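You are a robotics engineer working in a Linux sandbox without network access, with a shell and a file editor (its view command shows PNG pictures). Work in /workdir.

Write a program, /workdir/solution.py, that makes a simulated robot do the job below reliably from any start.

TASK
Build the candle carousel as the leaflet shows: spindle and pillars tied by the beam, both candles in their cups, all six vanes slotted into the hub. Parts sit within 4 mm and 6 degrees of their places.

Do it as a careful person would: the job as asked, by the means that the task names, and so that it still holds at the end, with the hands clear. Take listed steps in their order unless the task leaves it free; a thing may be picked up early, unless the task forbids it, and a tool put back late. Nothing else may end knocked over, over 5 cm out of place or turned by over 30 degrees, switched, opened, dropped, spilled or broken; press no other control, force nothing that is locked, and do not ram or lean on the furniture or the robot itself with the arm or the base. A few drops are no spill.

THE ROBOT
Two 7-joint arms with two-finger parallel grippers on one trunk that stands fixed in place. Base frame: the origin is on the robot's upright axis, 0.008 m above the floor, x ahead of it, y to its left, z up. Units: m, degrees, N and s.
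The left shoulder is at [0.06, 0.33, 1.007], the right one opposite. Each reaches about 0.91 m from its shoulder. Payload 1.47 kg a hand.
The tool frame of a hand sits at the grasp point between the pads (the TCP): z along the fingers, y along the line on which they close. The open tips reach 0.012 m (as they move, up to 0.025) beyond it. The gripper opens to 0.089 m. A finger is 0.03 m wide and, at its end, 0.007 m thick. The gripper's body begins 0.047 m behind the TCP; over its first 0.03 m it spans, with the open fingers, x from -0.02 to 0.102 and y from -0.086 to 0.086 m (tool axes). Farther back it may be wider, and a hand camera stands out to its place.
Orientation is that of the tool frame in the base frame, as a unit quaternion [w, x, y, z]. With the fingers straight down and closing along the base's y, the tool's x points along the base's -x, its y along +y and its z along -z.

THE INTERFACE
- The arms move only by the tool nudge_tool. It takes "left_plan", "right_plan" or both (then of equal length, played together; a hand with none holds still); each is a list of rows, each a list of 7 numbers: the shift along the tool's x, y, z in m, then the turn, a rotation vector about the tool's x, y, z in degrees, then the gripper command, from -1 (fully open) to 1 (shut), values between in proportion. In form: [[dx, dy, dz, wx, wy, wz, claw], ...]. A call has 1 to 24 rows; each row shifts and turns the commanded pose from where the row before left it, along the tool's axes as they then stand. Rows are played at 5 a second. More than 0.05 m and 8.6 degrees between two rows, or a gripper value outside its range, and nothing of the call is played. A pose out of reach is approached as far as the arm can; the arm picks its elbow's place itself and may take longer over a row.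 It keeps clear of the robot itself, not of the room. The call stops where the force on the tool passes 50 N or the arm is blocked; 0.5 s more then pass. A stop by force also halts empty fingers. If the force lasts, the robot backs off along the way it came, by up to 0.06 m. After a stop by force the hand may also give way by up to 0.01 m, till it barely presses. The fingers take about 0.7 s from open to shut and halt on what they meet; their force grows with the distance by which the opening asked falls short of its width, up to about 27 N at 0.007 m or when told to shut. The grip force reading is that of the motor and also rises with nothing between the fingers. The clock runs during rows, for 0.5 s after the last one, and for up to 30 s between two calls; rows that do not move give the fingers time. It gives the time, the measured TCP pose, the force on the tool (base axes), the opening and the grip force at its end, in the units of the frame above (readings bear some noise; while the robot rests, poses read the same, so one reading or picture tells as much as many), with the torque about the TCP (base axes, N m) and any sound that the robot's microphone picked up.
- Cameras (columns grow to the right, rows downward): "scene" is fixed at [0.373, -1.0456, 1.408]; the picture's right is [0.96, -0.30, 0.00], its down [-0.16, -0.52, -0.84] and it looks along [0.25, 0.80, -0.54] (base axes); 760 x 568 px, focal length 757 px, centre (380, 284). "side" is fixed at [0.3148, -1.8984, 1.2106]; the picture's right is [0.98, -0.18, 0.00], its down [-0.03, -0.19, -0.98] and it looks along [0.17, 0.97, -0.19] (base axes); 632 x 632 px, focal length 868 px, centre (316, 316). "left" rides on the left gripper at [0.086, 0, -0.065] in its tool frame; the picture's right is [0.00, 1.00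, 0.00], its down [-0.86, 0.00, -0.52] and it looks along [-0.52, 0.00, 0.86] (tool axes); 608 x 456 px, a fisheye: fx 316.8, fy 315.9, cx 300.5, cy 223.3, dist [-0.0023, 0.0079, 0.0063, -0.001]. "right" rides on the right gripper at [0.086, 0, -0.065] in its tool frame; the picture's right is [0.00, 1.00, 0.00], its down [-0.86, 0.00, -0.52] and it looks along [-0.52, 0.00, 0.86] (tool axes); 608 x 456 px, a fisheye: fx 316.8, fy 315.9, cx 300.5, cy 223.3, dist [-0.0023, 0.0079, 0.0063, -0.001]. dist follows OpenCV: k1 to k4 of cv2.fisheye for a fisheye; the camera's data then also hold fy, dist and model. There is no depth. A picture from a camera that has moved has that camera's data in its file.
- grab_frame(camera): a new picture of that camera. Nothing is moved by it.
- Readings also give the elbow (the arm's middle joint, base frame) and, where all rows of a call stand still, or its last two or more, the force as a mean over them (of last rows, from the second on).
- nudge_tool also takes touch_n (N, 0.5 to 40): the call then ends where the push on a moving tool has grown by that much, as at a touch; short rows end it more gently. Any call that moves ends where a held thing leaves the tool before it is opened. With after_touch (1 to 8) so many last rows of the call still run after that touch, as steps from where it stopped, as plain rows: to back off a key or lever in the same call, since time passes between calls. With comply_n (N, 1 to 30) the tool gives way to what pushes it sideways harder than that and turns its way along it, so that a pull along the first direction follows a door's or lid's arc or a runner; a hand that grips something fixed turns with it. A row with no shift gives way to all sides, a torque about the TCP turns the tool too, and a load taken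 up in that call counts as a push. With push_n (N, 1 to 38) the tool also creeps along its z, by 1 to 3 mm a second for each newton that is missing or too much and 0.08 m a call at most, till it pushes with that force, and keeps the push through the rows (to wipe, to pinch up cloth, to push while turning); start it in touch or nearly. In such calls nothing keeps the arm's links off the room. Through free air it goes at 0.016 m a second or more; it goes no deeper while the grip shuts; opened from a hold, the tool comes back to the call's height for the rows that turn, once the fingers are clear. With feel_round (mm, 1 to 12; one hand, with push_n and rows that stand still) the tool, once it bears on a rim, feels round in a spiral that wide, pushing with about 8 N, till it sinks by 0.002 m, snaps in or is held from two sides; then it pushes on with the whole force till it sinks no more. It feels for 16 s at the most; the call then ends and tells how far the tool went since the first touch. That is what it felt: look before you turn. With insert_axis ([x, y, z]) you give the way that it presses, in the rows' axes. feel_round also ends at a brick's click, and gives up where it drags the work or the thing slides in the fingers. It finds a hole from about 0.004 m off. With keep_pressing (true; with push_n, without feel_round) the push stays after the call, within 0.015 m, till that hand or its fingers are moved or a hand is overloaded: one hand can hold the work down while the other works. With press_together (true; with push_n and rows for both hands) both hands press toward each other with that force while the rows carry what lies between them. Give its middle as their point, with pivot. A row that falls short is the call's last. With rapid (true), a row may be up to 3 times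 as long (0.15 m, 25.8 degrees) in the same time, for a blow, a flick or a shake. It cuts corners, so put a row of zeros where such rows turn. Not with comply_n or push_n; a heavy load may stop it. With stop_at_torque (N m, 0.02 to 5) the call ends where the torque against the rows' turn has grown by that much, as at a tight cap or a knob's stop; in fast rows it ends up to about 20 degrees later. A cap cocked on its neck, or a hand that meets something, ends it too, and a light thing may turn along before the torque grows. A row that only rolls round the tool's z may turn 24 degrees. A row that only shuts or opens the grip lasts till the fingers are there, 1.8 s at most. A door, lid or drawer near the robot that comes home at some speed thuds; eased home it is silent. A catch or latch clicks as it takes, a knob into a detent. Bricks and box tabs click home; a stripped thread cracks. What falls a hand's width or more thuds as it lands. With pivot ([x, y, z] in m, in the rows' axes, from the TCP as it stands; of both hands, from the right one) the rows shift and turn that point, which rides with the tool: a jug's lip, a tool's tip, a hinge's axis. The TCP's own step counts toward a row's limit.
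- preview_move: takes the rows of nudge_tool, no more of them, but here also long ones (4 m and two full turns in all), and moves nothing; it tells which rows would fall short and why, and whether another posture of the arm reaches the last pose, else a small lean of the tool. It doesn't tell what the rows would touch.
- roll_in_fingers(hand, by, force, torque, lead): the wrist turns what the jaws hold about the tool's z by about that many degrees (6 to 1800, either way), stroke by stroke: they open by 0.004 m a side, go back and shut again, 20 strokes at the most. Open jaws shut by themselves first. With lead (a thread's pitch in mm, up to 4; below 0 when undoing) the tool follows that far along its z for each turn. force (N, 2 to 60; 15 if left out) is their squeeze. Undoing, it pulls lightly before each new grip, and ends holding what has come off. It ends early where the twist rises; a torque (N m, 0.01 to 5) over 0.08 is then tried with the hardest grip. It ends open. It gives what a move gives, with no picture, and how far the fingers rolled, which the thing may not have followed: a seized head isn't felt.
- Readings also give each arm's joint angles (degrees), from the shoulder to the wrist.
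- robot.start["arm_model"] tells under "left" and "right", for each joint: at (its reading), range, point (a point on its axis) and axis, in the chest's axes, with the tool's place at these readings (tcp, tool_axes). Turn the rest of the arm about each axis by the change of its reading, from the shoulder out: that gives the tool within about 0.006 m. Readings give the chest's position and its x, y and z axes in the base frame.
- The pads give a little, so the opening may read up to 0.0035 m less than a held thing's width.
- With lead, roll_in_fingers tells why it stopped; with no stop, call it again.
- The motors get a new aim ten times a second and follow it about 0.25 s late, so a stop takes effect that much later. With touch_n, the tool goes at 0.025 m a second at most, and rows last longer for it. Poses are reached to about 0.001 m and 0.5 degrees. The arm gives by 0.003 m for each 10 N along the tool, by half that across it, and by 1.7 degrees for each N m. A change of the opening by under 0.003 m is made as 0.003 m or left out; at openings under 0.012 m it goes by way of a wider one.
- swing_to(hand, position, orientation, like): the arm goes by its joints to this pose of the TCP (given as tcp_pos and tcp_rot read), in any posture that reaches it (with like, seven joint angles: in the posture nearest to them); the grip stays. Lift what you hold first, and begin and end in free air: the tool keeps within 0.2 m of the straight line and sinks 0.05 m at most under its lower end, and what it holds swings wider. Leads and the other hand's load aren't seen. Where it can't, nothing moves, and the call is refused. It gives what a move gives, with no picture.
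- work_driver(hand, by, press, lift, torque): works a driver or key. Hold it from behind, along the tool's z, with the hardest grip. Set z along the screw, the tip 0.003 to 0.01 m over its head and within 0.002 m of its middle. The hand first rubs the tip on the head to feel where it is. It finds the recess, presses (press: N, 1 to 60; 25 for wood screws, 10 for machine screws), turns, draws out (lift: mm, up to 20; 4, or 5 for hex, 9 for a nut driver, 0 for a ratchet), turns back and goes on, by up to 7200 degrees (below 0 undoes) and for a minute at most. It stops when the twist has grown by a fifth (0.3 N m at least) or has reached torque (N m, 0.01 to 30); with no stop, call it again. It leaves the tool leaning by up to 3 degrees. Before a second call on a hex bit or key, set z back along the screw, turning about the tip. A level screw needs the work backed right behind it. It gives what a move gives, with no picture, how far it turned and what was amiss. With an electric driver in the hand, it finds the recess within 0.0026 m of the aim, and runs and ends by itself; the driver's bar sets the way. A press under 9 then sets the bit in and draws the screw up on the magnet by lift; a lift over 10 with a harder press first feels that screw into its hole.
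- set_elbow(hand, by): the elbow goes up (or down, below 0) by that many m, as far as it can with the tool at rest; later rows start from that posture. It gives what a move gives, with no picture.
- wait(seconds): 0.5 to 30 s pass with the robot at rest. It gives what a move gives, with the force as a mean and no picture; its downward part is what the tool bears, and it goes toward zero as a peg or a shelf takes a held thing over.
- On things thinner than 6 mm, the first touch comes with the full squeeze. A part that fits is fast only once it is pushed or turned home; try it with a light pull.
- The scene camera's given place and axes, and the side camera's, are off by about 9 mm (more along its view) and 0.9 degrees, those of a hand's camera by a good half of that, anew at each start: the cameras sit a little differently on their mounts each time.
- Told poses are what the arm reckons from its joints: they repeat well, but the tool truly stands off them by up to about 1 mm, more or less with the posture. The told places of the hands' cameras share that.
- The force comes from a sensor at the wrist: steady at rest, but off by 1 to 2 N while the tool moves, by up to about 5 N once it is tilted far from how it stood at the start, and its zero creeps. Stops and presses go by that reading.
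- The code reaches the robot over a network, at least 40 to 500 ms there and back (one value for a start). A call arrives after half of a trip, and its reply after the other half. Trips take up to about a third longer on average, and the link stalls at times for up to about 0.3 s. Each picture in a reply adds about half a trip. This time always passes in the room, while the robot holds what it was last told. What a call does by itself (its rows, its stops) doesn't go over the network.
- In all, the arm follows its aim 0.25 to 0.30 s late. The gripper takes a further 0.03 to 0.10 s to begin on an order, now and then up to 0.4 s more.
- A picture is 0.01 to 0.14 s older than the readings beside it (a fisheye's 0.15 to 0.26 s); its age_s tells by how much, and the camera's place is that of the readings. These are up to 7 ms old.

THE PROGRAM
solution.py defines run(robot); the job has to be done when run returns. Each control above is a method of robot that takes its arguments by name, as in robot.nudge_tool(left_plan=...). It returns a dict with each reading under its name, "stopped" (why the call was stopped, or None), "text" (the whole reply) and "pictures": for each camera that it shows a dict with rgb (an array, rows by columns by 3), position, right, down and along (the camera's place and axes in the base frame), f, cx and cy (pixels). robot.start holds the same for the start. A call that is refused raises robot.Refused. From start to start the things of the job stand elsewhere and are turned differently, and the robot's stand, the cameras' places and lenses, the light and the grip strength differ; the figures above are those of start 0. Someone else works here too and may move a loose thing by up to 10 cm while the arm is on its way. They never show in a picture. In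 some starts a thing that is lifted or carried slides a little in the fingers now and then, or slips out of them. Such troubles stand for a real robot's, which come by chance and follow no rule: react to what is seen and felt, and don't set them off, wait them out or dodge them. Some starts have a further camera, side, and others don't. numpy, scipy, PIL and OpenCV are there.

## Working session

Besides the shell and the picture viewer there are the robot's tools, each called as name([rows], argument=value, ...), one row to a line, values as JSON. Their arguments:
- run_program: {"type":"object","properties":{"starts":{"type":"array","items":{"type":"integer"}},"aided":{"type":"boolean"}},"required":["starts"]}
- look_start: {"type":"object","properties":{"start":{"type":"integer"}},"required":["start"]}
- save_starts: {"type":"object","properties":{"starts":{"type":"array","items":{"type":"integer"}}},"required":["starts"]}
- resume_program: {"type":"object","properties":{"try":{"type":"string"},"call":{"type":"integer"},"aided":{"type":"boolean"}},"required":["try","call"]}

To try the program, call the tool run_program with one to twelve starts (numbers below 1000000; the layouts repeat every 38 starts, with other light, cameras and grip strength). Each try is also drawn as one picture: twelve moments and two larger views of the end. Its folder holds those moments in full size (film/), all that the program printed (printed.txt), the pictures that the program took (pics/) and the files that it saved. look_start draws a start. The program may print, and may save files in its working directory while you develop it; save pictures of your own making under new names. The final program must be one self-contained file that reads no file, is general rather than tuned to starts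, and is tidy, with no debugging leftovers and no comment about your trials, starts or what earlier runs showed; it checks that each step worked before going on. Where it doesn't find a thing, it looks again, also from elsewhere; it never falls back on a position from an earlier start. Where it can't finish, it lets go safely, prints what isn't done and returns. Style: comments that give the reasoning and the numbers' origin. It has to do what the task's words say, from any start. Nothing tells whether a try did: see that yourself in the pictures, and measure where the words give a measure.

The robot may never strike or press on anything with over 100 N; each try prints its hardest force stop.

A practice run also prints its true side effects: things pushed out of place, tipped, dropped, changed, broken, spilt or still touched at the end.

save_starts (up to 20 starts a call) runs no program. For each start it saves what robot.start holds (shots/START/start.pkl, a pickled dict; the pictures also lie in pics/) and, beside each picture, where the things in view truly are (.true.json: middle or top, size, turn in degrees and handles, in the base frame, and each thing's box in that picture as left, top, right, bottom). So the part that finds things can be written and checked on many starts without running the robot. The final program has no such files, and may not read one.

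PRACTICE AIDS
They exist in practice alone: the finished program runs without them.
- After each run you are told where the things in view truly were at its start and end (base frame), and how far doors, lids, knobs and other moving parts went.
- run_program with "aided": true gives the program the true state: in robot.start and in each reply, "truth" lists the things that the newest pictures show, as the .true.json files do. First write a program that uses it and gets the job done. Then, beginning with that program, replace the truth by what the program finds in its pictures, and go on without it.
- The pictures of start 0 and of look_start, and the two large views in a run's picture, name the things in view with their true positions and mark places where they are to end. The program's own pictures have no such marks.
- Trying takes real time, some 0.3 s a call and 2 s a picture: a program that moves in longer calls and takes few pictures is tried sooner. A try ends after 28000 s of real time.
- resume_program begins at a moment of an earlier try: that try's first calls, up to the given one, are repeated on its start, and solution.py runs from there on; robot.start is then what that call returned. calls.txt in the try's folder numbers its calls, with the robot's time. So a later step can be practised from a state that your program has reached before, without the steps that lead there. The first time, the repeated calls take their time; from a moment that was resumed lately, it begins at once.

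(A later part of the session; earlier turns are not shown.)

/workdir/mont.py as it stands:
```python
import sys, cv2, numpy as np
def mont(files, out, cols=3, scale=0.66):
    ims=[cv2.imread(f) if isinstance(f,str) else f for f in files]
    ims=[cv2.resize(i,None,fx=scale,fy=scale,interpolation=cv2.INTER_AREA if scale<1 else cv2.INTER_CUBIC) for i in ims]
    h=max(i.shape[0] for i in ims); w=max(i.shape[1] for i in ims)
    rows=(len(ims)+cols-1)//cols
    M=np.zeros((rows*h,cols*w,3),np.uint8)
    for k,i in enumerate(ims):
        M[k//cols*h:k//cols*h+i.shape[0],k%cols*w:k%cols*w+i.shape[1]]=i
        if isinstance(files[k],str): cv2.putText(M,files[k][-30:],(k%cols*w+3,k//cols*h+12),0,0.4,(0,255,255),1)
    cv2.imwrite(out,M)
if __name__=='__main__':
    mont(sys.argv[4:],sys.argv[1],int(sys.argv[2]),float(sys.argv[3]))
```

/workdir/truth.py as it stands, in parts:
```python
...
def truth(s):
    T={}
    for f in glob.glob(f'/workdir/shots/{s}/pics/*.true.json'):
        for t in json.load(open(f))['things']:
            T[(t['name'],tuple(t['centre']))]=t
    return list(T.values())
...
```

```bash
cd /workdir && python3 -c "
from truth import *
for s in range(38):
    for t in truth(s):
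        if 'leaflet' in t['name']: print(s,t)
for t in truth(8): print(t)
"
cat > lib0.py <<'E'
import numpy as np, pickle, time
from scipy.spatial.transform import Rotation as Rot
def quat2R(q): return Rot.from_quat([q[1],q[2],q[3],q[0]]).as_matrix()
def R2quat(R):
    x,y,z,w=Rot.from_matrix(R).as_quat(); return [float(w),float(x),float(y),float(z)]
def rz(a): return Rot.from_euler('z',a,degrees=True).as_matrix()
def ry(a): return Rot.from_euler('y',a,degrees=True).as_matrix()
def rx(a): return Rot.from_euler('x',a,degrees=True).as_matrix()
DOWN=np.diag([-1.,1,-1])
CAM=np.array([0.086,0,-0.065]); CAMD=np.array([-0.517,0,0.856])
class Arm:
    def __init__(s,robot,hand):
        s.r=robot; s.h=hand; s.grip=-1; s.upd(robot.start)
    def upd(s,rep):
        s.rep=rep; s.p=np.array(rep[s.h+'_tcp_pos']); s.R=quat2R(rep[s.h+'_tcp_rot']); s.q=np.array(rep[s.h+'_joint angles'])
        s.f=np.array(rep[s.h+'_ft_force']); s.gap=rep[s.h+'_finger_gap']
    def rows(s,p,R,step=0.04,ang=8):
        rv=Rot.from_matrix(s.R.T@R).as_rotvec(degrees=True); d=np.asarray(p)-s.p
        n=max(1,int(np.ceil(max(np.linalg.norm(d)/step,np.linalg.norm(rv)/ang))))
        out=[];Rk=s.R
        for k in range(n):
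            out.append([*map(float,Rk.T@d/n),*map(float,rv/n),s.grip]); Rk=Rk@Rot.from_rotvec(rv/n,degrees=True).as_matrix()
        return out
    def play(s,rows,**k):
        for i in range(0,len(rows),24):
            rep=s.r.nudge_tool(**{s.h+'_plan':rows[i:i+24]},**k); s.upd(rep)
            if rep['stopped']: print('STOP',rep['stopped']); break
        return rep
    def go(s,p,R=None,step=0.04,**k):
        R=s.R if R is None else R
        rep=s.play(s.rows(p,R,step),**k)
        print(s.h,'go err',np.round((s.p-p)*1000,1),round(np.degrees(Rot.from_matrix(s.R.T@R).magnitude()),2),s.q,s.f)
        return rep
    def swing(s,p,R,**k):
        rep=s.r.swing_to(hand=s.h,position=list(map(float,p)),orientation=R2quat(R),**k); s.upd(rep)
        print(s.h,'swing err',np.round((s.p-p)*1000,1),round(np.degrees(Rot.from_matrix(s.R.T@R).magnitude()),2),s.q,s.f)
        return rep
    def claw(s,g):
        s.grip=g; return s.play([[0,0,0,0,0,0,g]])
    def view(s,target,dist,yaw=0,pitch=0,off=0):
        R=rz(yaw)@ry(-pitch)@DOWN
        p=np.asarray(target)-R@(CAM+dist*(ry(off)@CAMD))
        return p,R
E
cat > ex1.py <<'E'
def run(robot):
    L=Arm(robot,'left'); Rr=Arm(robot,'right')
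    print(robot.start.get('truth'))
    rep=Rr.go(*Rr.view([0.487,-0.302,0.75],0.2,0,0,12))
    print(rep['text'],rep.keys(),rep.get('pictures',{}).keys())
    rep=robot.grab_frame(camera='right'); print(rep['text'],rep.keys())
    for tgt,d,yaw,pitch in [([0.487,-0.302,0.754],0.11,0,0,22),([0.487,-0.302,0.754],0.11,60,0,22),([0.548,-0.473,0.74],0.125,0,0,22),([0.548,-0.473,0.74],0.14,80,0,10),([0.548,-0.473,0.74],0.14,-40,20,15),
        ([0.67,-0.49,0.755],0.125,0,0,22),([0.67,-0.49,0.755],0.14,80,15,15),([0.583,-0.128,0.76],0.15,0,0,22),([0.583,-0.128,0.76],0.16,60,20,15)]:
        Rr.go(*Rr.view(tgt,d,yaw,pitch,off=_ if False else 18))
        robot.grab_frame(camera='right')
E
sed -i 's/for tgt,d,yaw,pitch in/for tgt,d,yaw,pitch,off in/; s/off=_ if False else 18/off/' ex1.py
cat >> ex1.py <<'E'
    Rr.go([0.55,-0.35,0.98],DOWN)
    for tgt,d in [([0.85,-0.38,0.87],0.27),([0.87,-0.28,0.9],0.19),([0.87,-0.48,0.9],0.19)]:
        Rr.go(*Rr.view(tgt,d,0,35,15)); robot.grab_frame(camera='right')
    L.go([0.5,0.2,1.02],DOWN)
    for tgt,d,yaw,pitch,off in [([0.551,0.228,0.745],0.14,0,0,22),([0.686,0.18,0.82],0.2,0,45,15)]:
        L.go(*L.view(tgt,d,yaw,pitch,off)); robot.grab_frame(camera='left')
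    L.go(L.p+[0,0,0.15])
    L.go([0.8,0.42,1.0],rz(-70)@ry(-50)@DOWN)
    L.go(*L.view([0.857,0.291,0.80],0.22,-70,50,15)); robot.grab_frame(camera='left')
    L.go(*L.view([0.857,0.291,0.77],0.2,-70,65,20)); robot.grab_frame(camera='left')
    robot.grab_frame(camera='scene');robot.grab_frame(camera='side')
E
cat lib0.py ex1.py > solution.py
```

```text
7 {'name': 'candle carousel leaflet', 'centre': [0.787, -0.299, 0.871], 'size': [0.42, 0.193, 0.265], 'yaw': -97.0, 'tilt': 0, 'foot_top_z': [0.738, 1.004], 'box': [-65, 266, 79, 438]}
11 {'name': 'candle carousel leaflet', 'centre': [0.864, -0.238, 0.873], 'size': [0.42, 0.193, 0.265], 'yaw': -85.0, 'tilt': 0, 'foot_top_z': [0.74, 1.005], 'box': [-23, 295, 238, 510]}
{'name': 'carousel base', 'centre': [0.552, 0.049, 0.758], 'size': [0.194, 0.194, 0.038], 'yaw': -160.0, 'tilt': 0, 'foot_top_z': [0.739, 0.777], 'box': [81, 123, 211, 263]}
{'name': 'carousel spindle', 'centre': [0.723, 0.435, 0.827], 'size': [0.088, 0.088, 0.2], 'yaw': -34.0, 'tilt': 30, 'foot_top_z': [0.715, 0.939], 'box': [388, 273, 456, 410]}
{'name': 'carousel pillar', 'centre': [0.629, 0.363, 0.832], 'size': [0.018, 0.018, 0.166], 'yaw': -7.0, 'tilt': 0, 'foot_top_z': [0.749, 0.915], 'box': [366, 250, 415, 355]}
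{'name': 'carousel candle', 'centre': [0.618, 0.274, 0.78], 'size': [0.014, 0.014, 0.072], 'yaw': -7.0, 'tilt': 0, 'foot_top_z': [0.744, 0.816], 'box': [305, 246, 316, 279]}
{'name': 'carousel pillar', 'centre': [0.624, 0.319, 0.832], 'size': [0.018, 0.018, 0.166], 'yaw': -7.0, 'tilt': 0, 'foot_top_z': [0.749, 0.915], 'box': [335, 248, 370, 353]}
{'name': 'carousel candle', 'centre': [0.613, 0.229, 0.78], 'size': [0.014, 0.014, 0.072], 'yaw': -7.0, 'tilt': 0, 'foot_top_z': [0.744, 0.816], 'box': [265, 242, 281, 278]}
{'name': 'carousel beam', 'centre': [0.398, 0.307, 0.746], 'size': [0.168, 0.024, 0.013], 'yaw': -86.0, 'tilt': 0, 'foot_top_z': [0.739, 0.752], 'box': [261, 53, 424, 91]}
{'name': 'carousel hub', 'centre': [0.487, -0.225, 0.75], 'size': [0.052, 0.06, 0.022], 'yaw': -167.0, 'tilt': 0, 'foot_top_z': [0.739, 0.761], 'box': [-17, 149, 18, 192]}
{'name': 'carousel vane', 'centre': [0.576, -0.121, 0.758], 'size': [0.094, 0.034, 0.025], 'yaw': -173.0, 'tilt': 3, 'foot_top_z': [0.743, 0.773], 'box': [34, 190, 67, 249]}
{'name': 'carousel vane', 'centre': [0.582, -0.167, 0.758], 'size': [0.094, 0.034, 0.025], 'yaw': -173.0, 'tilt': 3, 'foot_top_z': [0.743, 0.773], 'box': [18, 195, 50, 250]}
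{'name': 'carousel vane', 'centre': [0.587, -0.213, 0.758], 'size': [0.094, 0.034, 0.025], 'yaw': -173.0, 'tilt': 3, 'foot_top_z': [0.743, 0.773], 'box': [4, 199, 34, 252]}
{'name': 'carousel vane', 'centre': [0.593, -0.258, 0.758], 'size': [0.094, 0.034, 0.025], 'yaw': -173.0, 'tilt': 3, 'foot_top_z': [0.743, 0.773], 'box': [-8, 203, 21, 253]}
{'name': 'carousel vane', 'centre': [0.479, -0.321, 0.746], 'size': [0.094, 0.034, 0.025], 'yaw': -31.0, 'tilt': 34, 'foot_top_z': [0.721, 0.772], 'box': [-37, 143, -14, 194]}
{'name': 'carousel vane', 'centre': [0.506, -0.456, 0.746], 'size': [0.094, 0.034, 0.025], 'yaw': -154.0, 'tilt': 34, 'foot_top_z': [0.721, 0.772], 'box': [-65, 162, -37, 210]}
{'name': 'carousel parts block', 'centre': [0.627, 0.348, 0.751], 'size': [0.28, 0.06, 0.023], 'yaw': -97.0, 'tilt': 0, 'foot_top_z': [0.739, 0.762], 'box': [258, 216, 465, 283]}
{'name': 'vane rail', 'centre': [0.647, -0.229, 0.752], 'size': [0.04, 0.276, 0.026], 'yaw': -173.0, 'tilt': 0, 'foot_top_z': [0.739, 0.765], 'box': [-14, 231, 89, 278]}
```

run_program(starts=[0], aided=true)

```text
start 0: the program ran to its end; ended at 58 s after 40 calls; force stops 0; side effects: none; picture: runs/003_start0/film.png
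truly, at the start (base frame, m): carousel base middle [0.583, -0.128, 0.751], turned 5.0 degrees; carousel spindle middle [0.857, 0.291, 0.832], turned 112.0 degrees; carousel pillar middle [0.688, 0.247, 0.825], turned -2.0 degrees; carousel candle middle [0.685, 0.157, 0.773], turned -2.0 degrees; carousel pillar middle [0.686, 0.202, 0.825], turned -2.0 degrees; carousel candle middle [0.684, 0.112, 0.773], turned -2.0 degrees; carousel beam middle [0.551, 0.228, 0.738], turned 13.0 degrees; carousel hub middle [0.487, -0.302, 0.743], turned 137.0 degrees; carousel vane middle [0.653, -0.303, 0.75], turned 175.0 degrees; carousel vane middle [0.649, -0.349, 0.75], turned 175.0 degrees; carousel vane middle [0.645, -0.395, 0.75], turned 175.0 degrees; carousel vane middle [0.641, -0.441, 0.75], turned 175.0 degrees; carousel vane middle [0.637, -0.486, 0.75], turned 175.0 degrees; carousel vane middle [0.548, -0.473, 0.738], turned 98.0 degrees; carousel parts block middle [0.687, 0.232, 0.743], turned -92.0 degrees
truly, at the end (base frame, m): carousel base middle [0.583, -0.128, 0.751], turned 5.0 degrees; carousel spindle middle [0.857, 0.291, 0.832], turned 112.0 degrees; carousel pillar middle [0.688, 0.247, 0.825], turned -2.0 degrees; carousel candle middle [0.685, 0.157, 0.773], turned -2.0 degrees; carousel pillar middle [0.686, 0.202, 0.825], turned -2.0 degrees; carousel candle middle [0.684, 0.112, 0.773], turned -2.0 degrees; carousel beam middle [0.551, 0.228, 0.738], turned 13.0 degrees; carousel hub middle [0.488, -0.378, 0.743], turned 140.0 degrees; carousel vane middle [0.653, -0.303, 0.75], turned 175.0 degrees; carousel vane middle [0.649, -0.349, 0.75], turned 175.0 degrees; carousel vane middle [0.645, -0.395, 0.75], turned 175.0 degrees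; carousel vane middle [0.641, -0.441, 0.75], turned 175.0 degrees; carousel vane middle [0.637, -0.486, 0.75], turned 175.0 degrees; carousel vane middle [0.548, -0.473, 0.738], turned 98.0 degrees; candle carousel leaflet middle [0.881, -0.412, 0.864], turned -83.0 degrees; carousel parts block middle [0.687, 0.232, 0.743], turned -92.0 degrees
 'left_tcp_rot', 'left_ft_force', 'left_torque', 'left_finger_gap', 'left_grasp_force', 'left_joint angles', 'left_elbow', 'right_tcp_pos', 'right_tcp_rot', 'right_ft_force', 'right_torque', 'right_finger_gap', 'right_grasp_force', 'right_joint angles', 'right_elbow', "right joints allow a turn about the tool's z of", 'chest position', 'chest axes', 'truth', 'pictures']) dict_keys([])
taken dict_keys(['stopped', 'text', 'taken', 'truth', 'pictures'])
right go err [-0.1  1.  -0.2] 0.26 [-126.3  -31.6  127.1  120.1   35.8   45.6  158.5] [0.1 0.2 0.3]
right go err [-0.1 -0.1 -0.1] 0.25 [-125.   -21.7  135.5  127.6   24.6   38.9  113. ] [ 0.2 -0.4 -0.3]
right go err [ 0.2  0.5 -1.5] 0.2 [-153.3  -44.3  130.4  100.6   40.6   55.   140.2] [-0.4  0.2  0.1]
right go err [0.  0.4 0.6] 0.22 [-151.   -27.   136.6  118.8   26.8   44.    68.9] [-0.2 -0.4  0. ]
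right go err [ 0.2 -0.1  1.2] 0.29 [-128.2  -38.   114.   127.4   55.2   27.7  168.5] [ 0.2  0.  -0.2]
right go err [0.7 0.1 0.2] 0.34 [-171.5  -65.5  132.6   54.5   43.9   74.6  150.3] [0.  0.2 0.1]
right go err [-0.3  0.1  0.4] 0.25 [-166.1  -50.6  133.1   79.4   51.8   74.1   57.7] [-0.2  0.1  0.1]
right go err [-1.5 -1.2 -1. ] 0.32 [-118.4  -56.3  116.1   84.5   51.8   72.   171.2] [0.  0.  0.1]
right go err [-0.2  0.8 -0.6] 0.21 [-109.5  -31.2  122.3  114.9   59.    46.2   98.2] [ 0.1 -0.2  0.1]
right go err [0.2 0.8 0.8] 0.28 [-106.2  -33.    88.9  108.5   33.9   75.1  152.6] [-0.3  0.5 -0.4]
right go err [ 0.6 -0.6 -0.8] 0.14 [-131.8  -38.4  109.9   92.1   58.3   46.4  142. ] [ 0.3  0.  -0.9]
right go err [-0.4 -1.4  1.5] 0.2 [-139.8  -54.2  115.3   68.    60.1   50.8  157.7] [ 0.3 -0.3 -0.7]
right go err [-0.4  1.8  0.6] 0.23 [-162.6  -54.4  120.8   60.8   65.5   56.5  141.3] [ 0.6  0.2 -0.8]
left go err [-0.1 -0.3 -0.1] 0.11 [  16.2   -3.6    0.3  112.3    0.2   71.4 -163.6] [-0.2 -0.1 -0.1]
left go err [-0.2  1.1 -0.4] 0.11 [  11.2   28.1   -0.9  104.8    0.6   47.3 -170.1] [-0.1  0.2  0.1]
left go err [-0.9 -1.3  0.4] 0.4 [ 52.1   9.9 -43.  127.7 -75.7   2.  -93.1] [ 0.3 -1.7  0. ]
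left go err [ 1.   0.6 -0.1] 0.19 [  51.3   -8.   -33.6  123.2  -41.    24.5 -132.4] [-0.1 -1.6  0.1]
left go err [ -92.1 -121.2   40. ] 35.41 [ 112.4  -86.3  -72.1  104.2  -84.5   58.6 -175.4] [-0.4 -1.1  0.8]
left go err [-115.8  -81.6  126.5] 35.47 [ 114.4  -91.9  -67.9  104.1  -89.3   64.2 -175.2] [-0.7 -1.   0.3]
left go err [-114.9  -84.2  171.6] 39.2 [ 114.4  -91.8  -67.9  104.1  -89.3   64.1 -175.2] [-0.7 -1.1  0.6]
```

```bash
cd /workdir; python3 -c "
from truth import *
for s in range(38):
    for t in truth(s):
        if t['tilt'] not in (0,) and t['name']!='carousel vane' or (t['name']=='carousel vane' and t['tilt'] not in (3,34)): print(s,t)
"; ls runs/003_start0 runs/003_start0/pics; cat runs/003_start0/calls.txt | cut -c1-200| head -10; head -c 6000 runs/003_start0/printed.txt | tail -c 3500
```

```text
8 {'name': 'carousel spindle', 'centre': [0.723, 0.435, 0.827], 'size': [0.088, 0.088, 0.2], 'yaw': -34.0, 'tilt': 30, 'foot_top_z': [0.715, 0.939], 'box': [388, 273, 456, 410]}
21 {'name': 'carousel spindle', 'centre': [0.501, 0.509, 0.826], 'size': [0.088, 0.088, 0.2], 'yaw': 143.0, 'tilt': 30, 'foot_top_z': [0.715, 0.938], 'box': [467, 186, 592, 246]}
23 {'name': 'carousel spindle', 'centre': [0.545, 0.395, 0.83], 'size': [0.088, 0.088, 0.2], 'yaw': 97.0, 'tilt': 29, 'foot_top_z': [0.716, 0.944], 'box': [426, 201, 503, 261]}
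29 {'name': 'carousel spindle', 'centre': [0.552, 0.477, 0.836], 'size': [0.088, 0.088, 0.2], 'yaw': 103.0, 'tilt': 29, 'foot_top_z': [0.722, 0.95], 'box': [179, 262, 236, 318]}
32 {'name': 'carousel spindle', 'centre': [0.625, 0.496, 0.819], 'size': [0.088, 0.088, 0.2], 'yaw': -141.0, 'tilt': 29, 'foot_top_z': [0.705, 0.934], 'box': [346, 166, 429, 337]}
33 {'name': 'carousel spindle', 'centre': [0.686, 0.395, 0.824], 'size': [0.088, 0.088, 0.2], 'yaw': 60.0, 'tilt': 30, 'foot_top_z': [0.707, 0.94], 'box': [182, 286, 218, 368]}
runs/003_start0:
calls.txt
film
film.png
pics
printed.txt
solution.py

runs/003_start0/pics:
000_left.json
000_left.png
000_right.json
000_right.png
000_scene.json
000_scene.png
000_side.json
000_side.png
002_right.json
002_right.png
005_right.json
005_right.png
007_right.json
007_right.png
010_right.json
010_right.png
012_right.json
012_right.png
015_right.json
015_right.png
017_right.json
017_right.png
020_right.json
020_right.png
022_right.json
022_right.png
025_right.json
025_right.png
028_right.json
028_right.png
031_right.json
031_right.png
033_right.json
033_right.png
037_left.json
037_left.png
039_left.json
039_left.png
044_left.json
044_left.png
046_left.json
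046_left.png
047_scene.json
047_scene.png
048_side.json
048_side.png
1 3.7 s nudge_tool
2 3.9 s grab_frame
3 5.4 s nudge_tool
4 5.7 s grab_frame
5 8.3 s nudge_tool
6 8.6 s grab_frame
7 11.2 s nudge_tool
8 11.4 s grab_frame
9 14.6 s nudge_tool
10 14.8 s grab_frame
 'size': [0.28, 0.06, 0.023], 'yaw': -92.0, 'tilt': 0, 'foot_top_z': [0.732, 0.755]}]
right go err [ 0.  -1.2  0. ] 0.16 [-103.1  -11.8  105.1  129.3   15.2   48.7  172.2] [-0.3  0.5  0.1]
t: 3.7
left_tcp_pos: [0.4595, 0.0526, 0.9867]
left_tcp_rot: [0.0, 0.0, 1.0, 0.0]
left_ft_force: [-0.3, -0.1, 0.2]
left_torque: [0.02, -0.04, 0.0]
left_finger_gap: 0.0889
left_grasp_force: 0.0
left_joint angles: [25.6, 2.5, 9.4, 110.8, -0.4, 66.7, -144.9]
left_elbow: [0.115, 0.294, 1.2971]
right_tcp_pos: [0.5075, -0.3032, 0.874]
right_tcp_rot: [0.0, 0.001, 1.0, -0.001]
right_ft_force: [-0.3, 0.5, 0.1]
right_torque: [-0.09, -0.05, -0.03]
right_finger_gap: 0.0889
right_grasp_force: 0.0
right_joint angles: [-103.1, -11.8, 105.1, 129.3, 15.2, 48.7, 172.2]
right_elbow: [0.126, -0.2702, 1.2911]
right joints allow a turn about the tool's z of: [30.0, -350.0]
chest position: [0.0001, -0.0, 1.007]
chest axes: [[1.0, 0.0, 0.0], [0.0, 1.0, 0.0], [0.0, 0.0, 1.0]] dict_keys(['stopped', 'text', 't', 'left_tcp_pos', 'left_tcp_rot', 'left_ft_force', 'left_torque', 'left_finger_gap', 'left_grasp_force', 'left_joint angles', 'left_elbow', 'right_tcp_pos', 'right_tcp_rot', 'right_ft_force', 'right_torque', 'right_finger_gap', 'right_grasp_force', 'right_joint angles', 'right_elbow', "right joints allow a turn about the tool's z of", 'chest position', 'chest axes', 'truth', 'pictures']) dict_keys([])
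taken dict_keys(['stopped', 'text', 'taken', 'truth', 'pictures'])
right go err [-0.1  1.  -0.2] 0.26 [-126.3  -31.6  127.1  120.1   35.8   45.6  158.5] [0.1 0.2 0.3]
right go err [-0.1 -0.1 -0.1] 0.25 [-125.   -21.7  135.5  127.6   24.6   38.9  113. ] [ 0.2 -0.4 -0.3]
right go err [ 0.2  0.5 -1.5] 0.2 [-153.3  -44.3  130.4  100.6   40.6   55.   140.2] [-0.4  0.2  0.1]
right go err [0.  0.4 0.6] 0.22 [-151.   -27.   136.6  118.8   26.8   44.    68.9] [-0.2 -0.4  0. ]
right go err [ 0.2 -0.1  1.2] 0.29 [-128.2  -38.   114.   127.4   55.2   27.7  168.5] [ 0.2  0.  -0.2]
right go err [0.7 0.1 0.2] 0.34 [-171.5  -65.5  132.6   54.5   43.9   74.6  150.3] [0.  0.2 0.1]
right go err [-0.3  0.1  0.4] 0.25 [-166.1  -50.6  133.1   79.4   51.8   74.1   57.7] [-0.2  0.1  0.1]
right go err [-1.5 -1.2 -1. ] 0.32 [-118.4  -56.3  116.1   84.5   51.8   72.   171.2] [0.  0.  0.1]
right go err [-0.2  0.8 -0.6] 0.21 [-109.5  -31.2  122.3  114.9   59.    46.2   98.2] [ 0.1 -0.2  0.1]
right go err [0.2 0.8 0.8] 0.28 [-106.2  -33.    88.9  108.5   33.9   75.1  152.6] [-0.3  0.5 -0.4]
right go err [ 0.6 -0.6 -0.8] 0.14 [-131.8  -38.4  109.9   92.1   58.3   46.4  142. ] [ 0.3  0.  -0.9]
right go err [-0.4 -1.4  1.5] 0.2 [-139.8  -54.2  115.3   68.    60.1   50.8  157.7] [ 0.3 -0.3 -0.7]
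right go err [-0.4  1.8  0.6] 0.23 [-162.6  -54.4  120.8   60.8   65.5   56.5  141.3] [ 0.6  0.2 -0.8]
left go err [-0.1 -0.3 -0.1] 0.11 [  16.2   -3.6    0.3  112.3    0.2   71.4 -163.6] [-0.2 -0.1 -0.1]
left go err [-0.2  1.1 -0.4] 0.11 [  11.2   28.1   -0.9  104.8    0.6   47.3 -170.1] [-0.1  0.2  0.1]
left go err [-0.9 -1.3  0.4] 0.4 [ 52.1   9.9 -43.  127.7 -75.7   2.  -93.1] [ 0.3 -1.7  0. ]
left go err [ 1.   0.6 -0.1] 0.19 [  51.3   -8.   -33.6  123.2  -41.    24.5 -132.4] [-0.1 -1.6  0.1]
left go err [ -92.1 -121.2   40. ] 35.41 [ 112.4  -86.3  -72.1  104.2  -84.5   58.6 -175.4] [-0.4 -1.1  0.8]
left go err [-115.8  -81.6  126.5] 35.47 [ 114.4  -91.9  -67.9  104.1  -89.3   64.2 -175.2] [-0.7 -1.   0.3]
left go err [-114.9  -84.2  171.6] 39.2 [ 114.4  -91.8  -67.9  104.1  -89.3   64.1 -175.2] [-0.7 -1.1  0.6]
```

View /workdir/runs/003_start0/film.png

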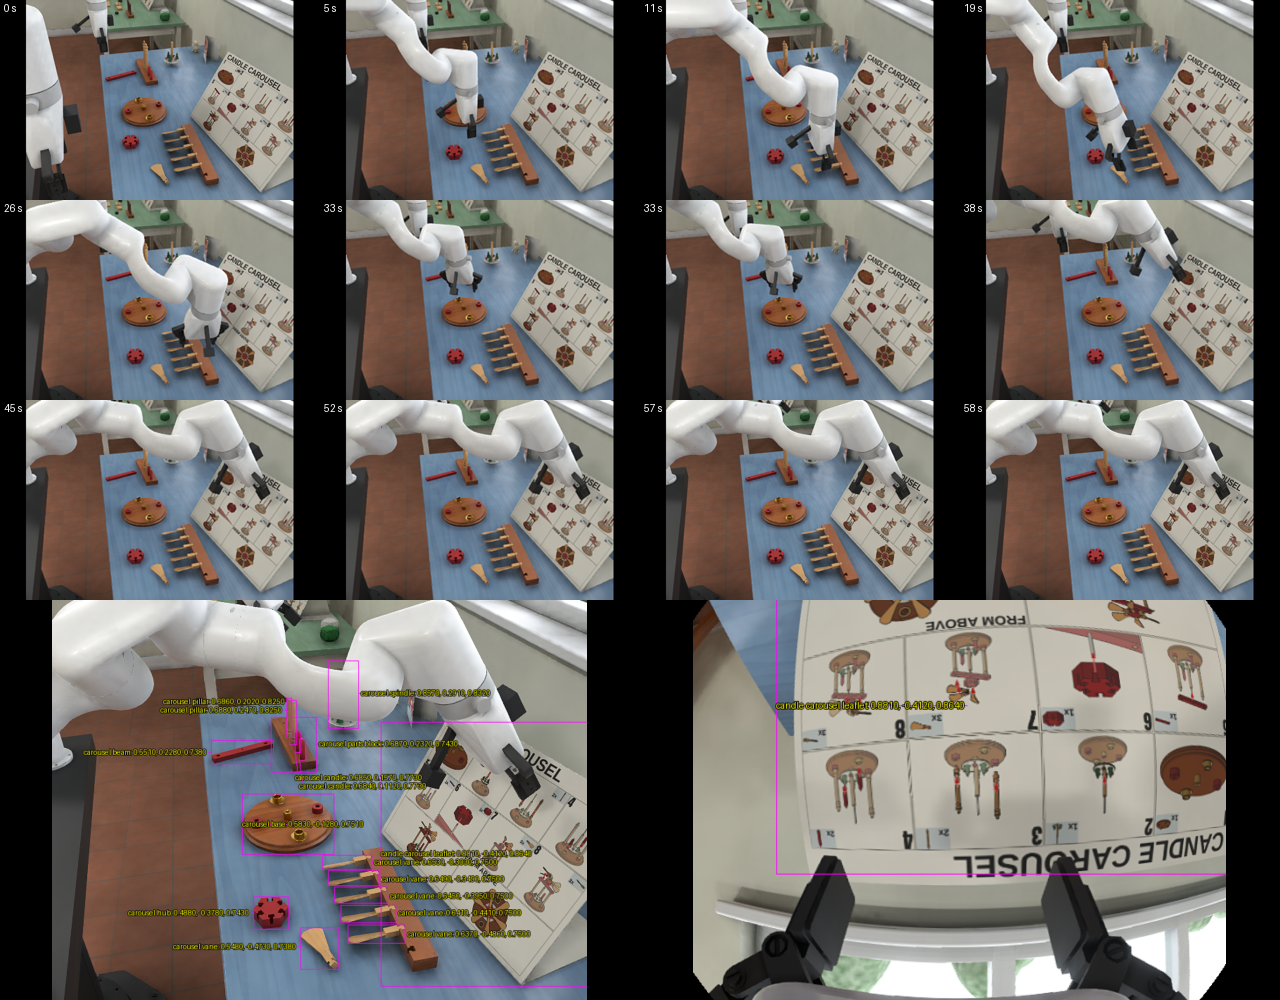

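```bash
cd /workdir && python3 -c "
from mont import *
P='runs/003_start0/pics/'
mont([cv2.imread(P+f'{n:03d}_right.png')[::-1,::-1].copy() for n in (28,31)],'v/a.png',2,1.5)
mont([P+f'{n:03d}_right.png' for n in (5,7,10,12,15,17)],'v/b.png',3,1.05)
mont([P+f'{n:03d}_right.png' for n in (20,22,25)]+[P+f'{n:03d}_left.png' for n in (37,39,44)],'v/c.png',3,1.05)
"
```

```text
(no output)
```

View /workdir/v/a.png

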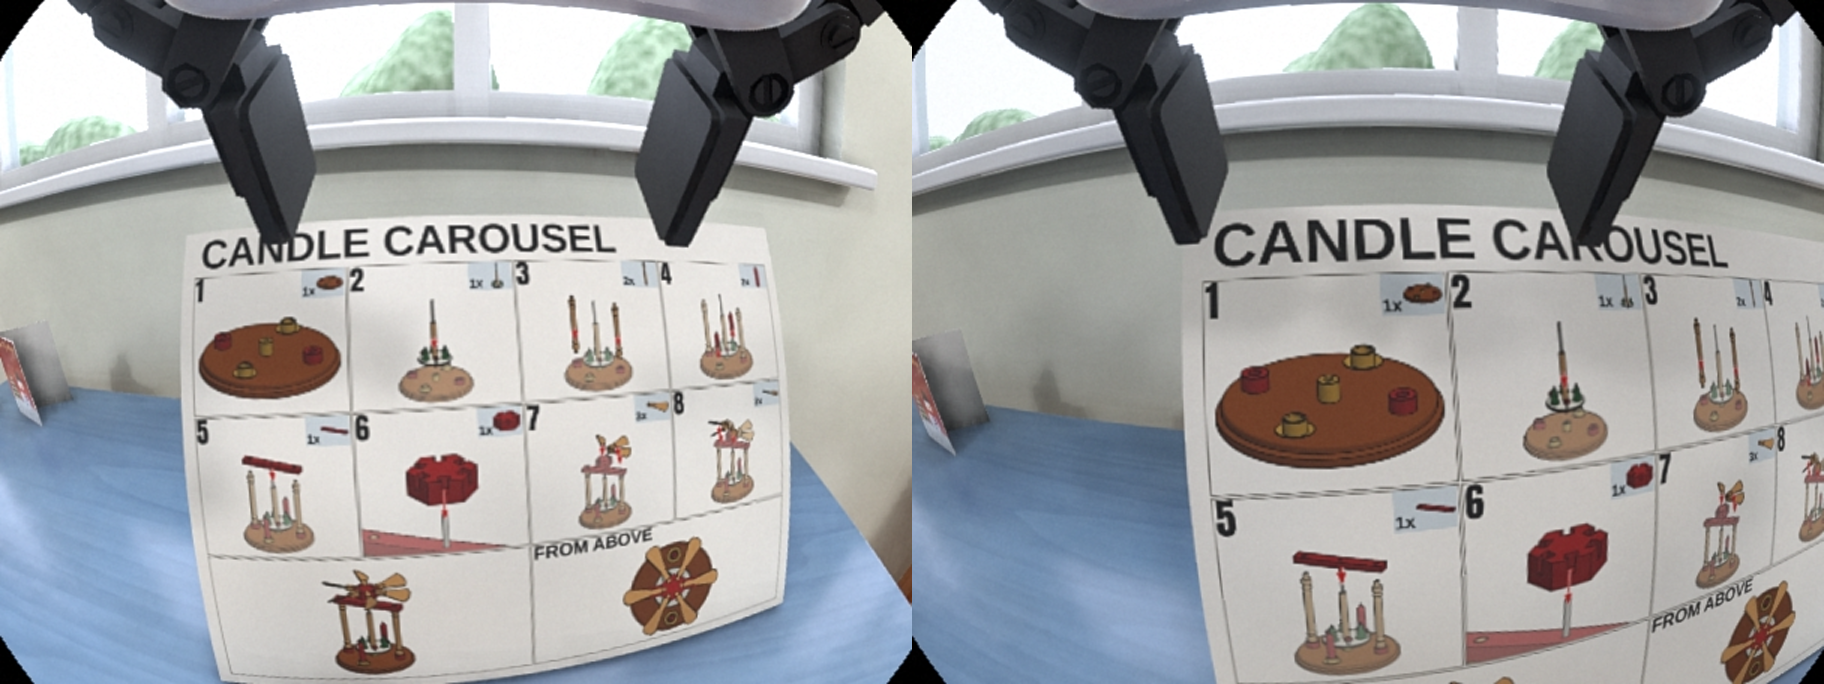

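View /workdir/v/b.png

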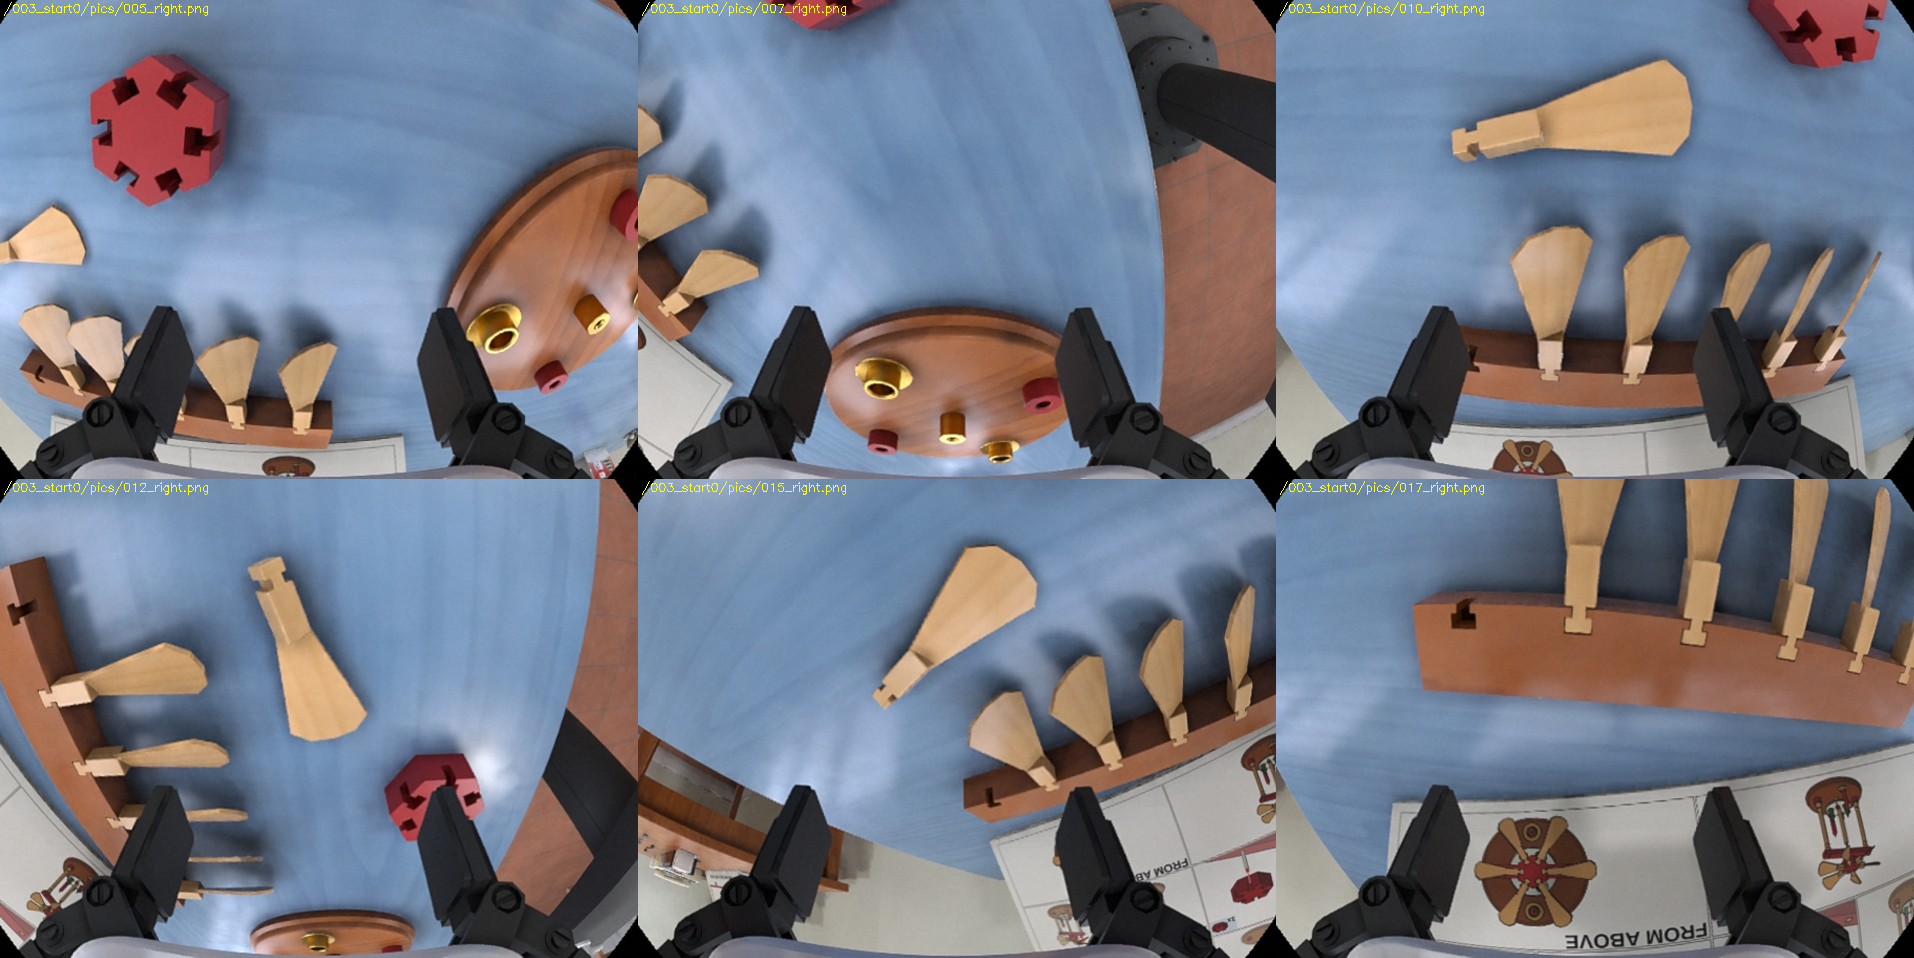

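View /workdir/v/c.png

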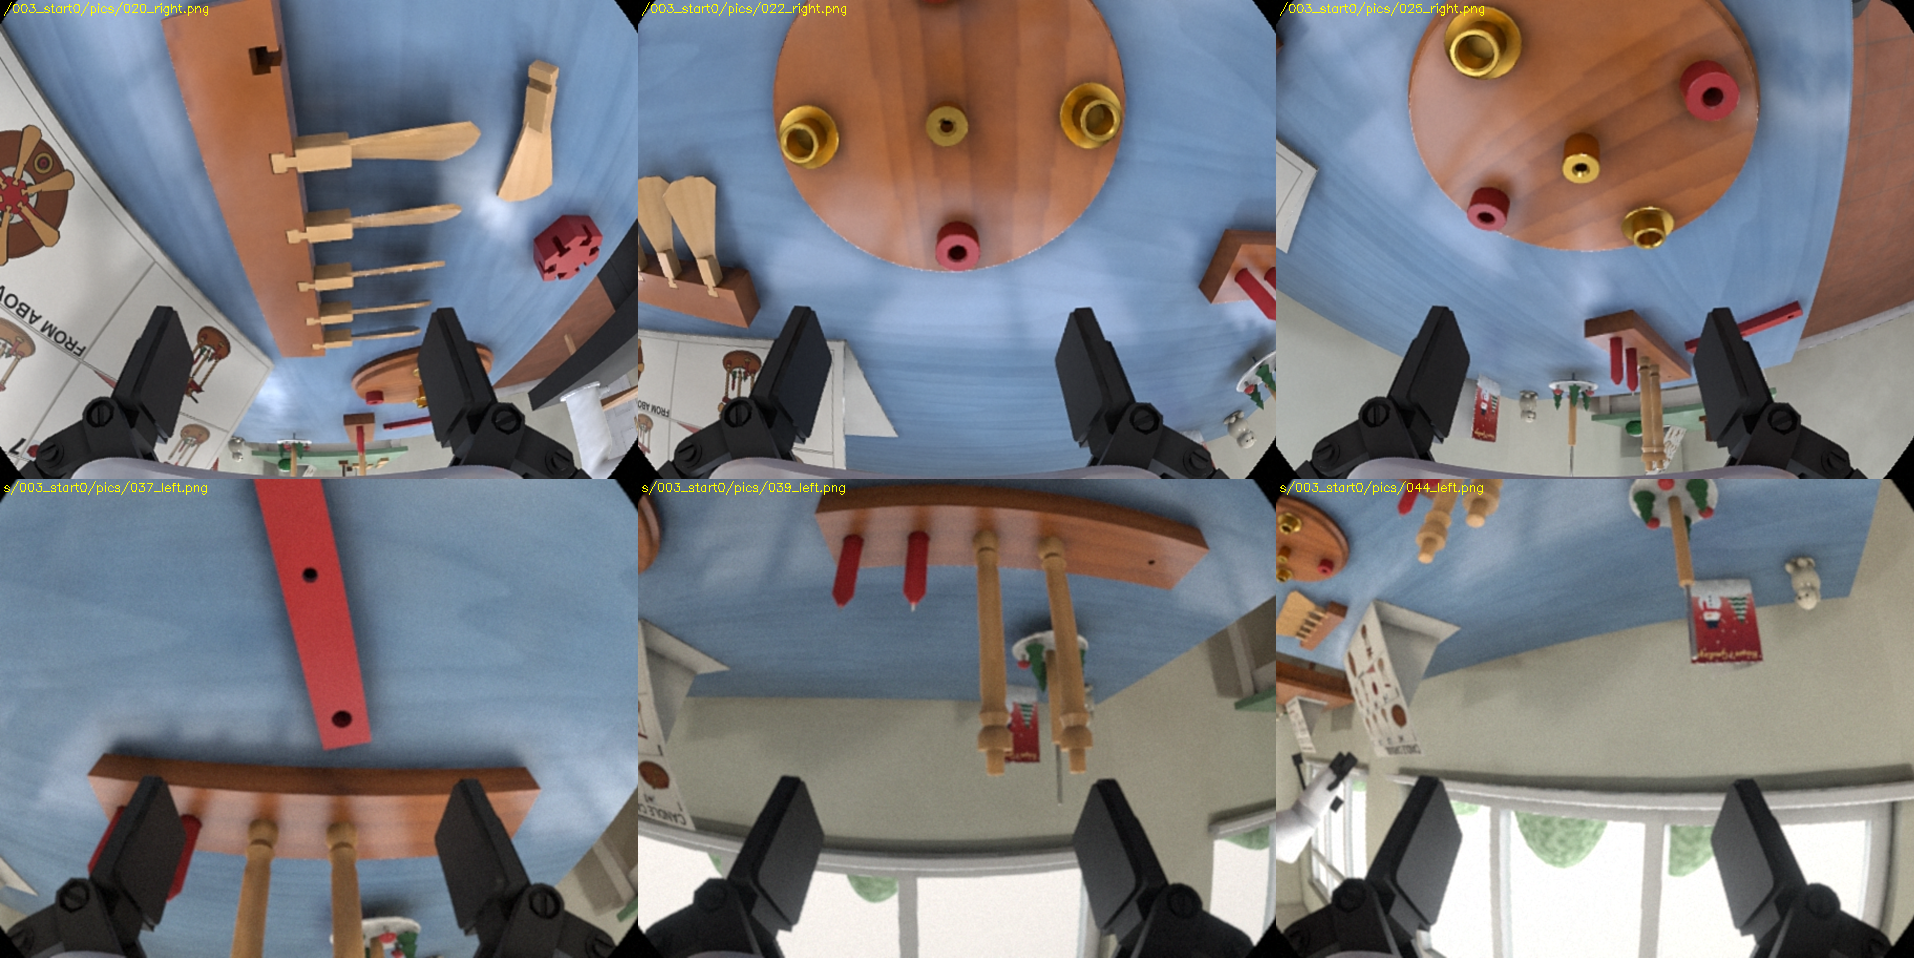

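```bash
cd /workdir && cat >> mont.py <<'E'
def crop(f,x,y,r,size=480):
    im=cv2.imread(f) if isinstance(f,str) else f
    k=size/(2*r)
    return cv2.warpAffine(im,np.array([[k,0,-k*(x-r)],[0,k,-k*(y-r)]]),(size,size),flags=cv2.INTER_CUBIC)
E
python3 -c "
from mont import *
P='runs/003_start0/pics/'
mont([crop(P+'010_right.png',200,130,45,400),crop(P+'012_right.png',262,105,45,400),crop(P+'017_right.png',290,125,35,400),crop(P+'020_right.png',515,90,45,400),crop(P+'005_right.png',170,110,55,400),crop(P+'022_right.png',294,120,30,400),crop('shots/0/pics/000_side.png',170,190,110,400),crop('shots/4/pics/000_scene.png',610,80,90,400)],'v/a.png',4,1)
"
```

```text
(no output)
```

View /workdir/v/a.png

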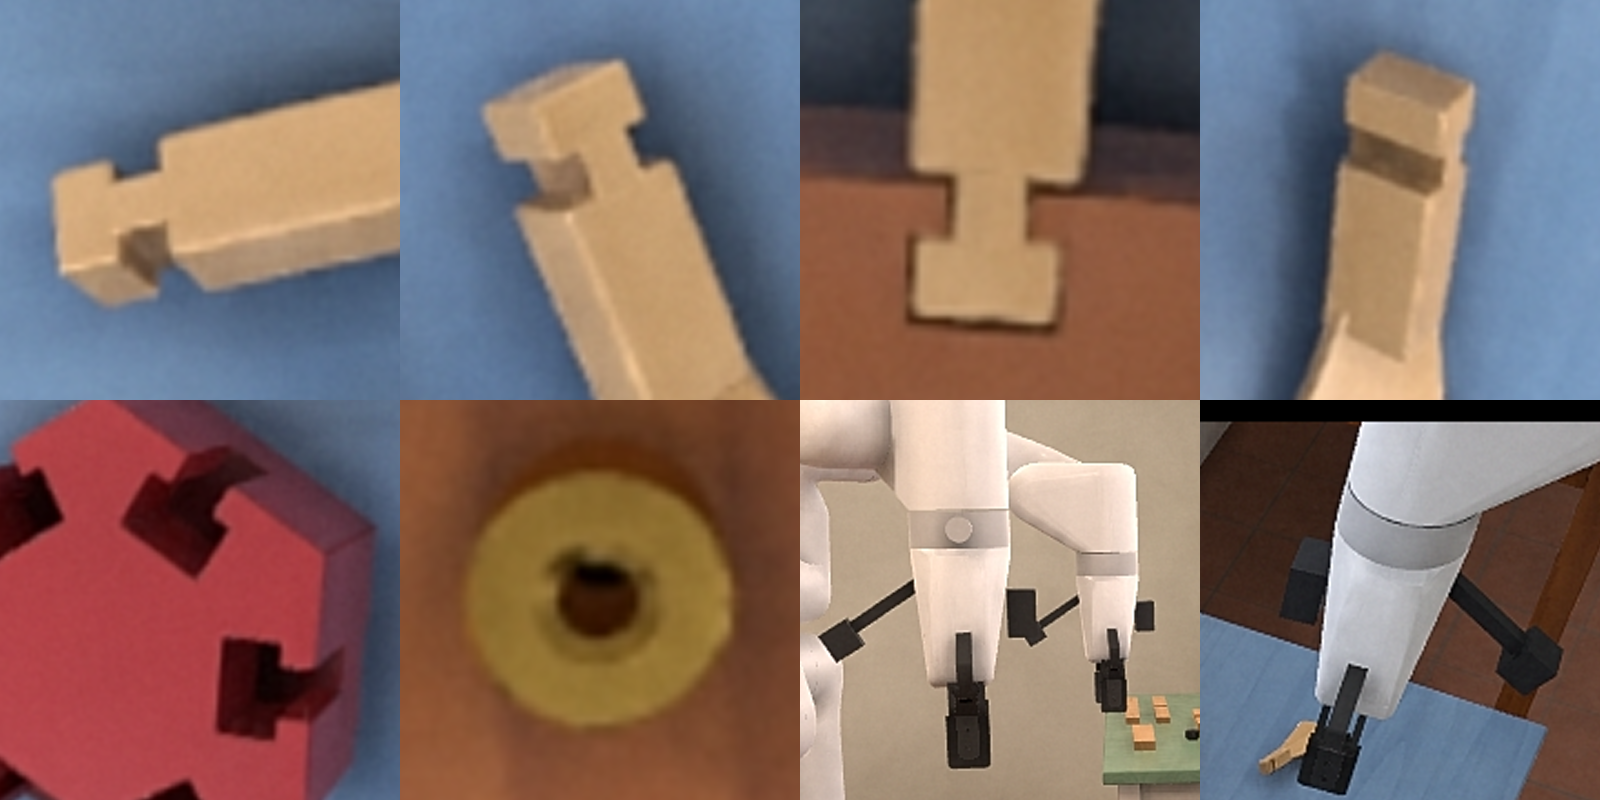

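```bash
cd /workdir && cat > ex2.py <<'E'
def run(robot):
    np.set_printoptions(precision=2,suppress=True,linewidth=200)
    L=Arm(robot,'left'); A=Arm(robot,'right')
    AW=rz(180)@DOWN
    t=time.time()
    r=A.swing([0.45,-0.3,1.0],AW,like=[0,0,0,100,0,70,0]); print(r['t'],time.time()-t)
    r=L.swing([0.45,0.3,1.05],AW,like=[0,0,0,100,0,70,0]); print(r['t'],time.time()-t)
    print(r['text'])
    R=rz(20)@ry(-25)@AW
    A.go([0.58,-0.13,0.97],R)
    p0=A.p.copy(); R0=A.R.copy()
    def show(tag,r): print(tag,r['t'],(R0.T@(A.p-p0))*1000,Rot.from_matrix(R0.T@A.R).as_rotvec(degrees=True),A.f,r['stopped'])
    for k in range(3): show('zero',A.play([[0,0,0,0,0,0,-1]]))
    for ax in range(3):
        for sg in (1,-1):
            for k in range(5):
                row=[0,0,0,0,0,0,-1]; row[ax]=sg*0.0002
                show(f'ax{ax} {sg}',A.play([row]))
    for sg in (1,-1):
        for k in range(3):
            show(f'rot {sg}',A.play([[0,0,0,0,sg*0.2,0,-1]]))
    for k in range(2):
        show('down',A.play([[0,0,0.005,0,0,0,-1]]*4))
        show('up',A.play([[0,0,-0.005,0,0,0,-1]]*4))
    for tn in (0.5,1,1.5,2,3):
        show(f'down touch {tn}',A.play([[0,0,0.001,0,0,0,-1]]*20,touch_n=tn))
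        show('up',A.play([[0,0,-0.005,0,0,0,-1]]*4,touch_n=tn))
    print(time.time()-t)
    print(robot.preview_move(right_plan=[[0,0,0.05,0,0,0,-1],[0.5,0,0,0,0,0,-1]]))
    for g in (-0.5,0,0.5,0.6,0.7,0.8,0.9,1):
        r=A.claw(g); print(g,r['t'],A.gap,r['right_grasp_force'])
    A.claw(-1)
    for p,R in [([0.78,0.1,1.0],rz(30)@ry(-40)@AW),([0.4,-0.55,0.85],rx(34)@AW),([0.35,-0.3,0.85],rz(90)@rx(34)@AW),([0.45,-0.3,1.0],AW)]:
        A.go(p,R); print(A.rep['right_elbow'])
    # gripper seen from the other hand
    A.go([0.45,-0.05,1.0],AW)
    for g in (-1,0.75):
        A.claw(g)
        R=rz(-90)@ry(-20)@DOWN@rz(0)
        R=rz(-90)@ry(-85)@AW
        p=np.array([0.45,-0.05,1.04])-R@(CAM+0.27*CAMD)
        L.swing(p,R) if g==-1 else None
        robot.grab_frame(camera='left');robot.grab_frame(camera='right')
    A.go([0.45,-0.05,1.0],rz(-90)@AW)
    robot.grab_frame(camera='left')
    A.claw(-1)
    robot.grab_frame(camera='left')
    print(time.time()-t)
E
cat lib0.py ex2.py > solution.py
```

```text
(no output)
```

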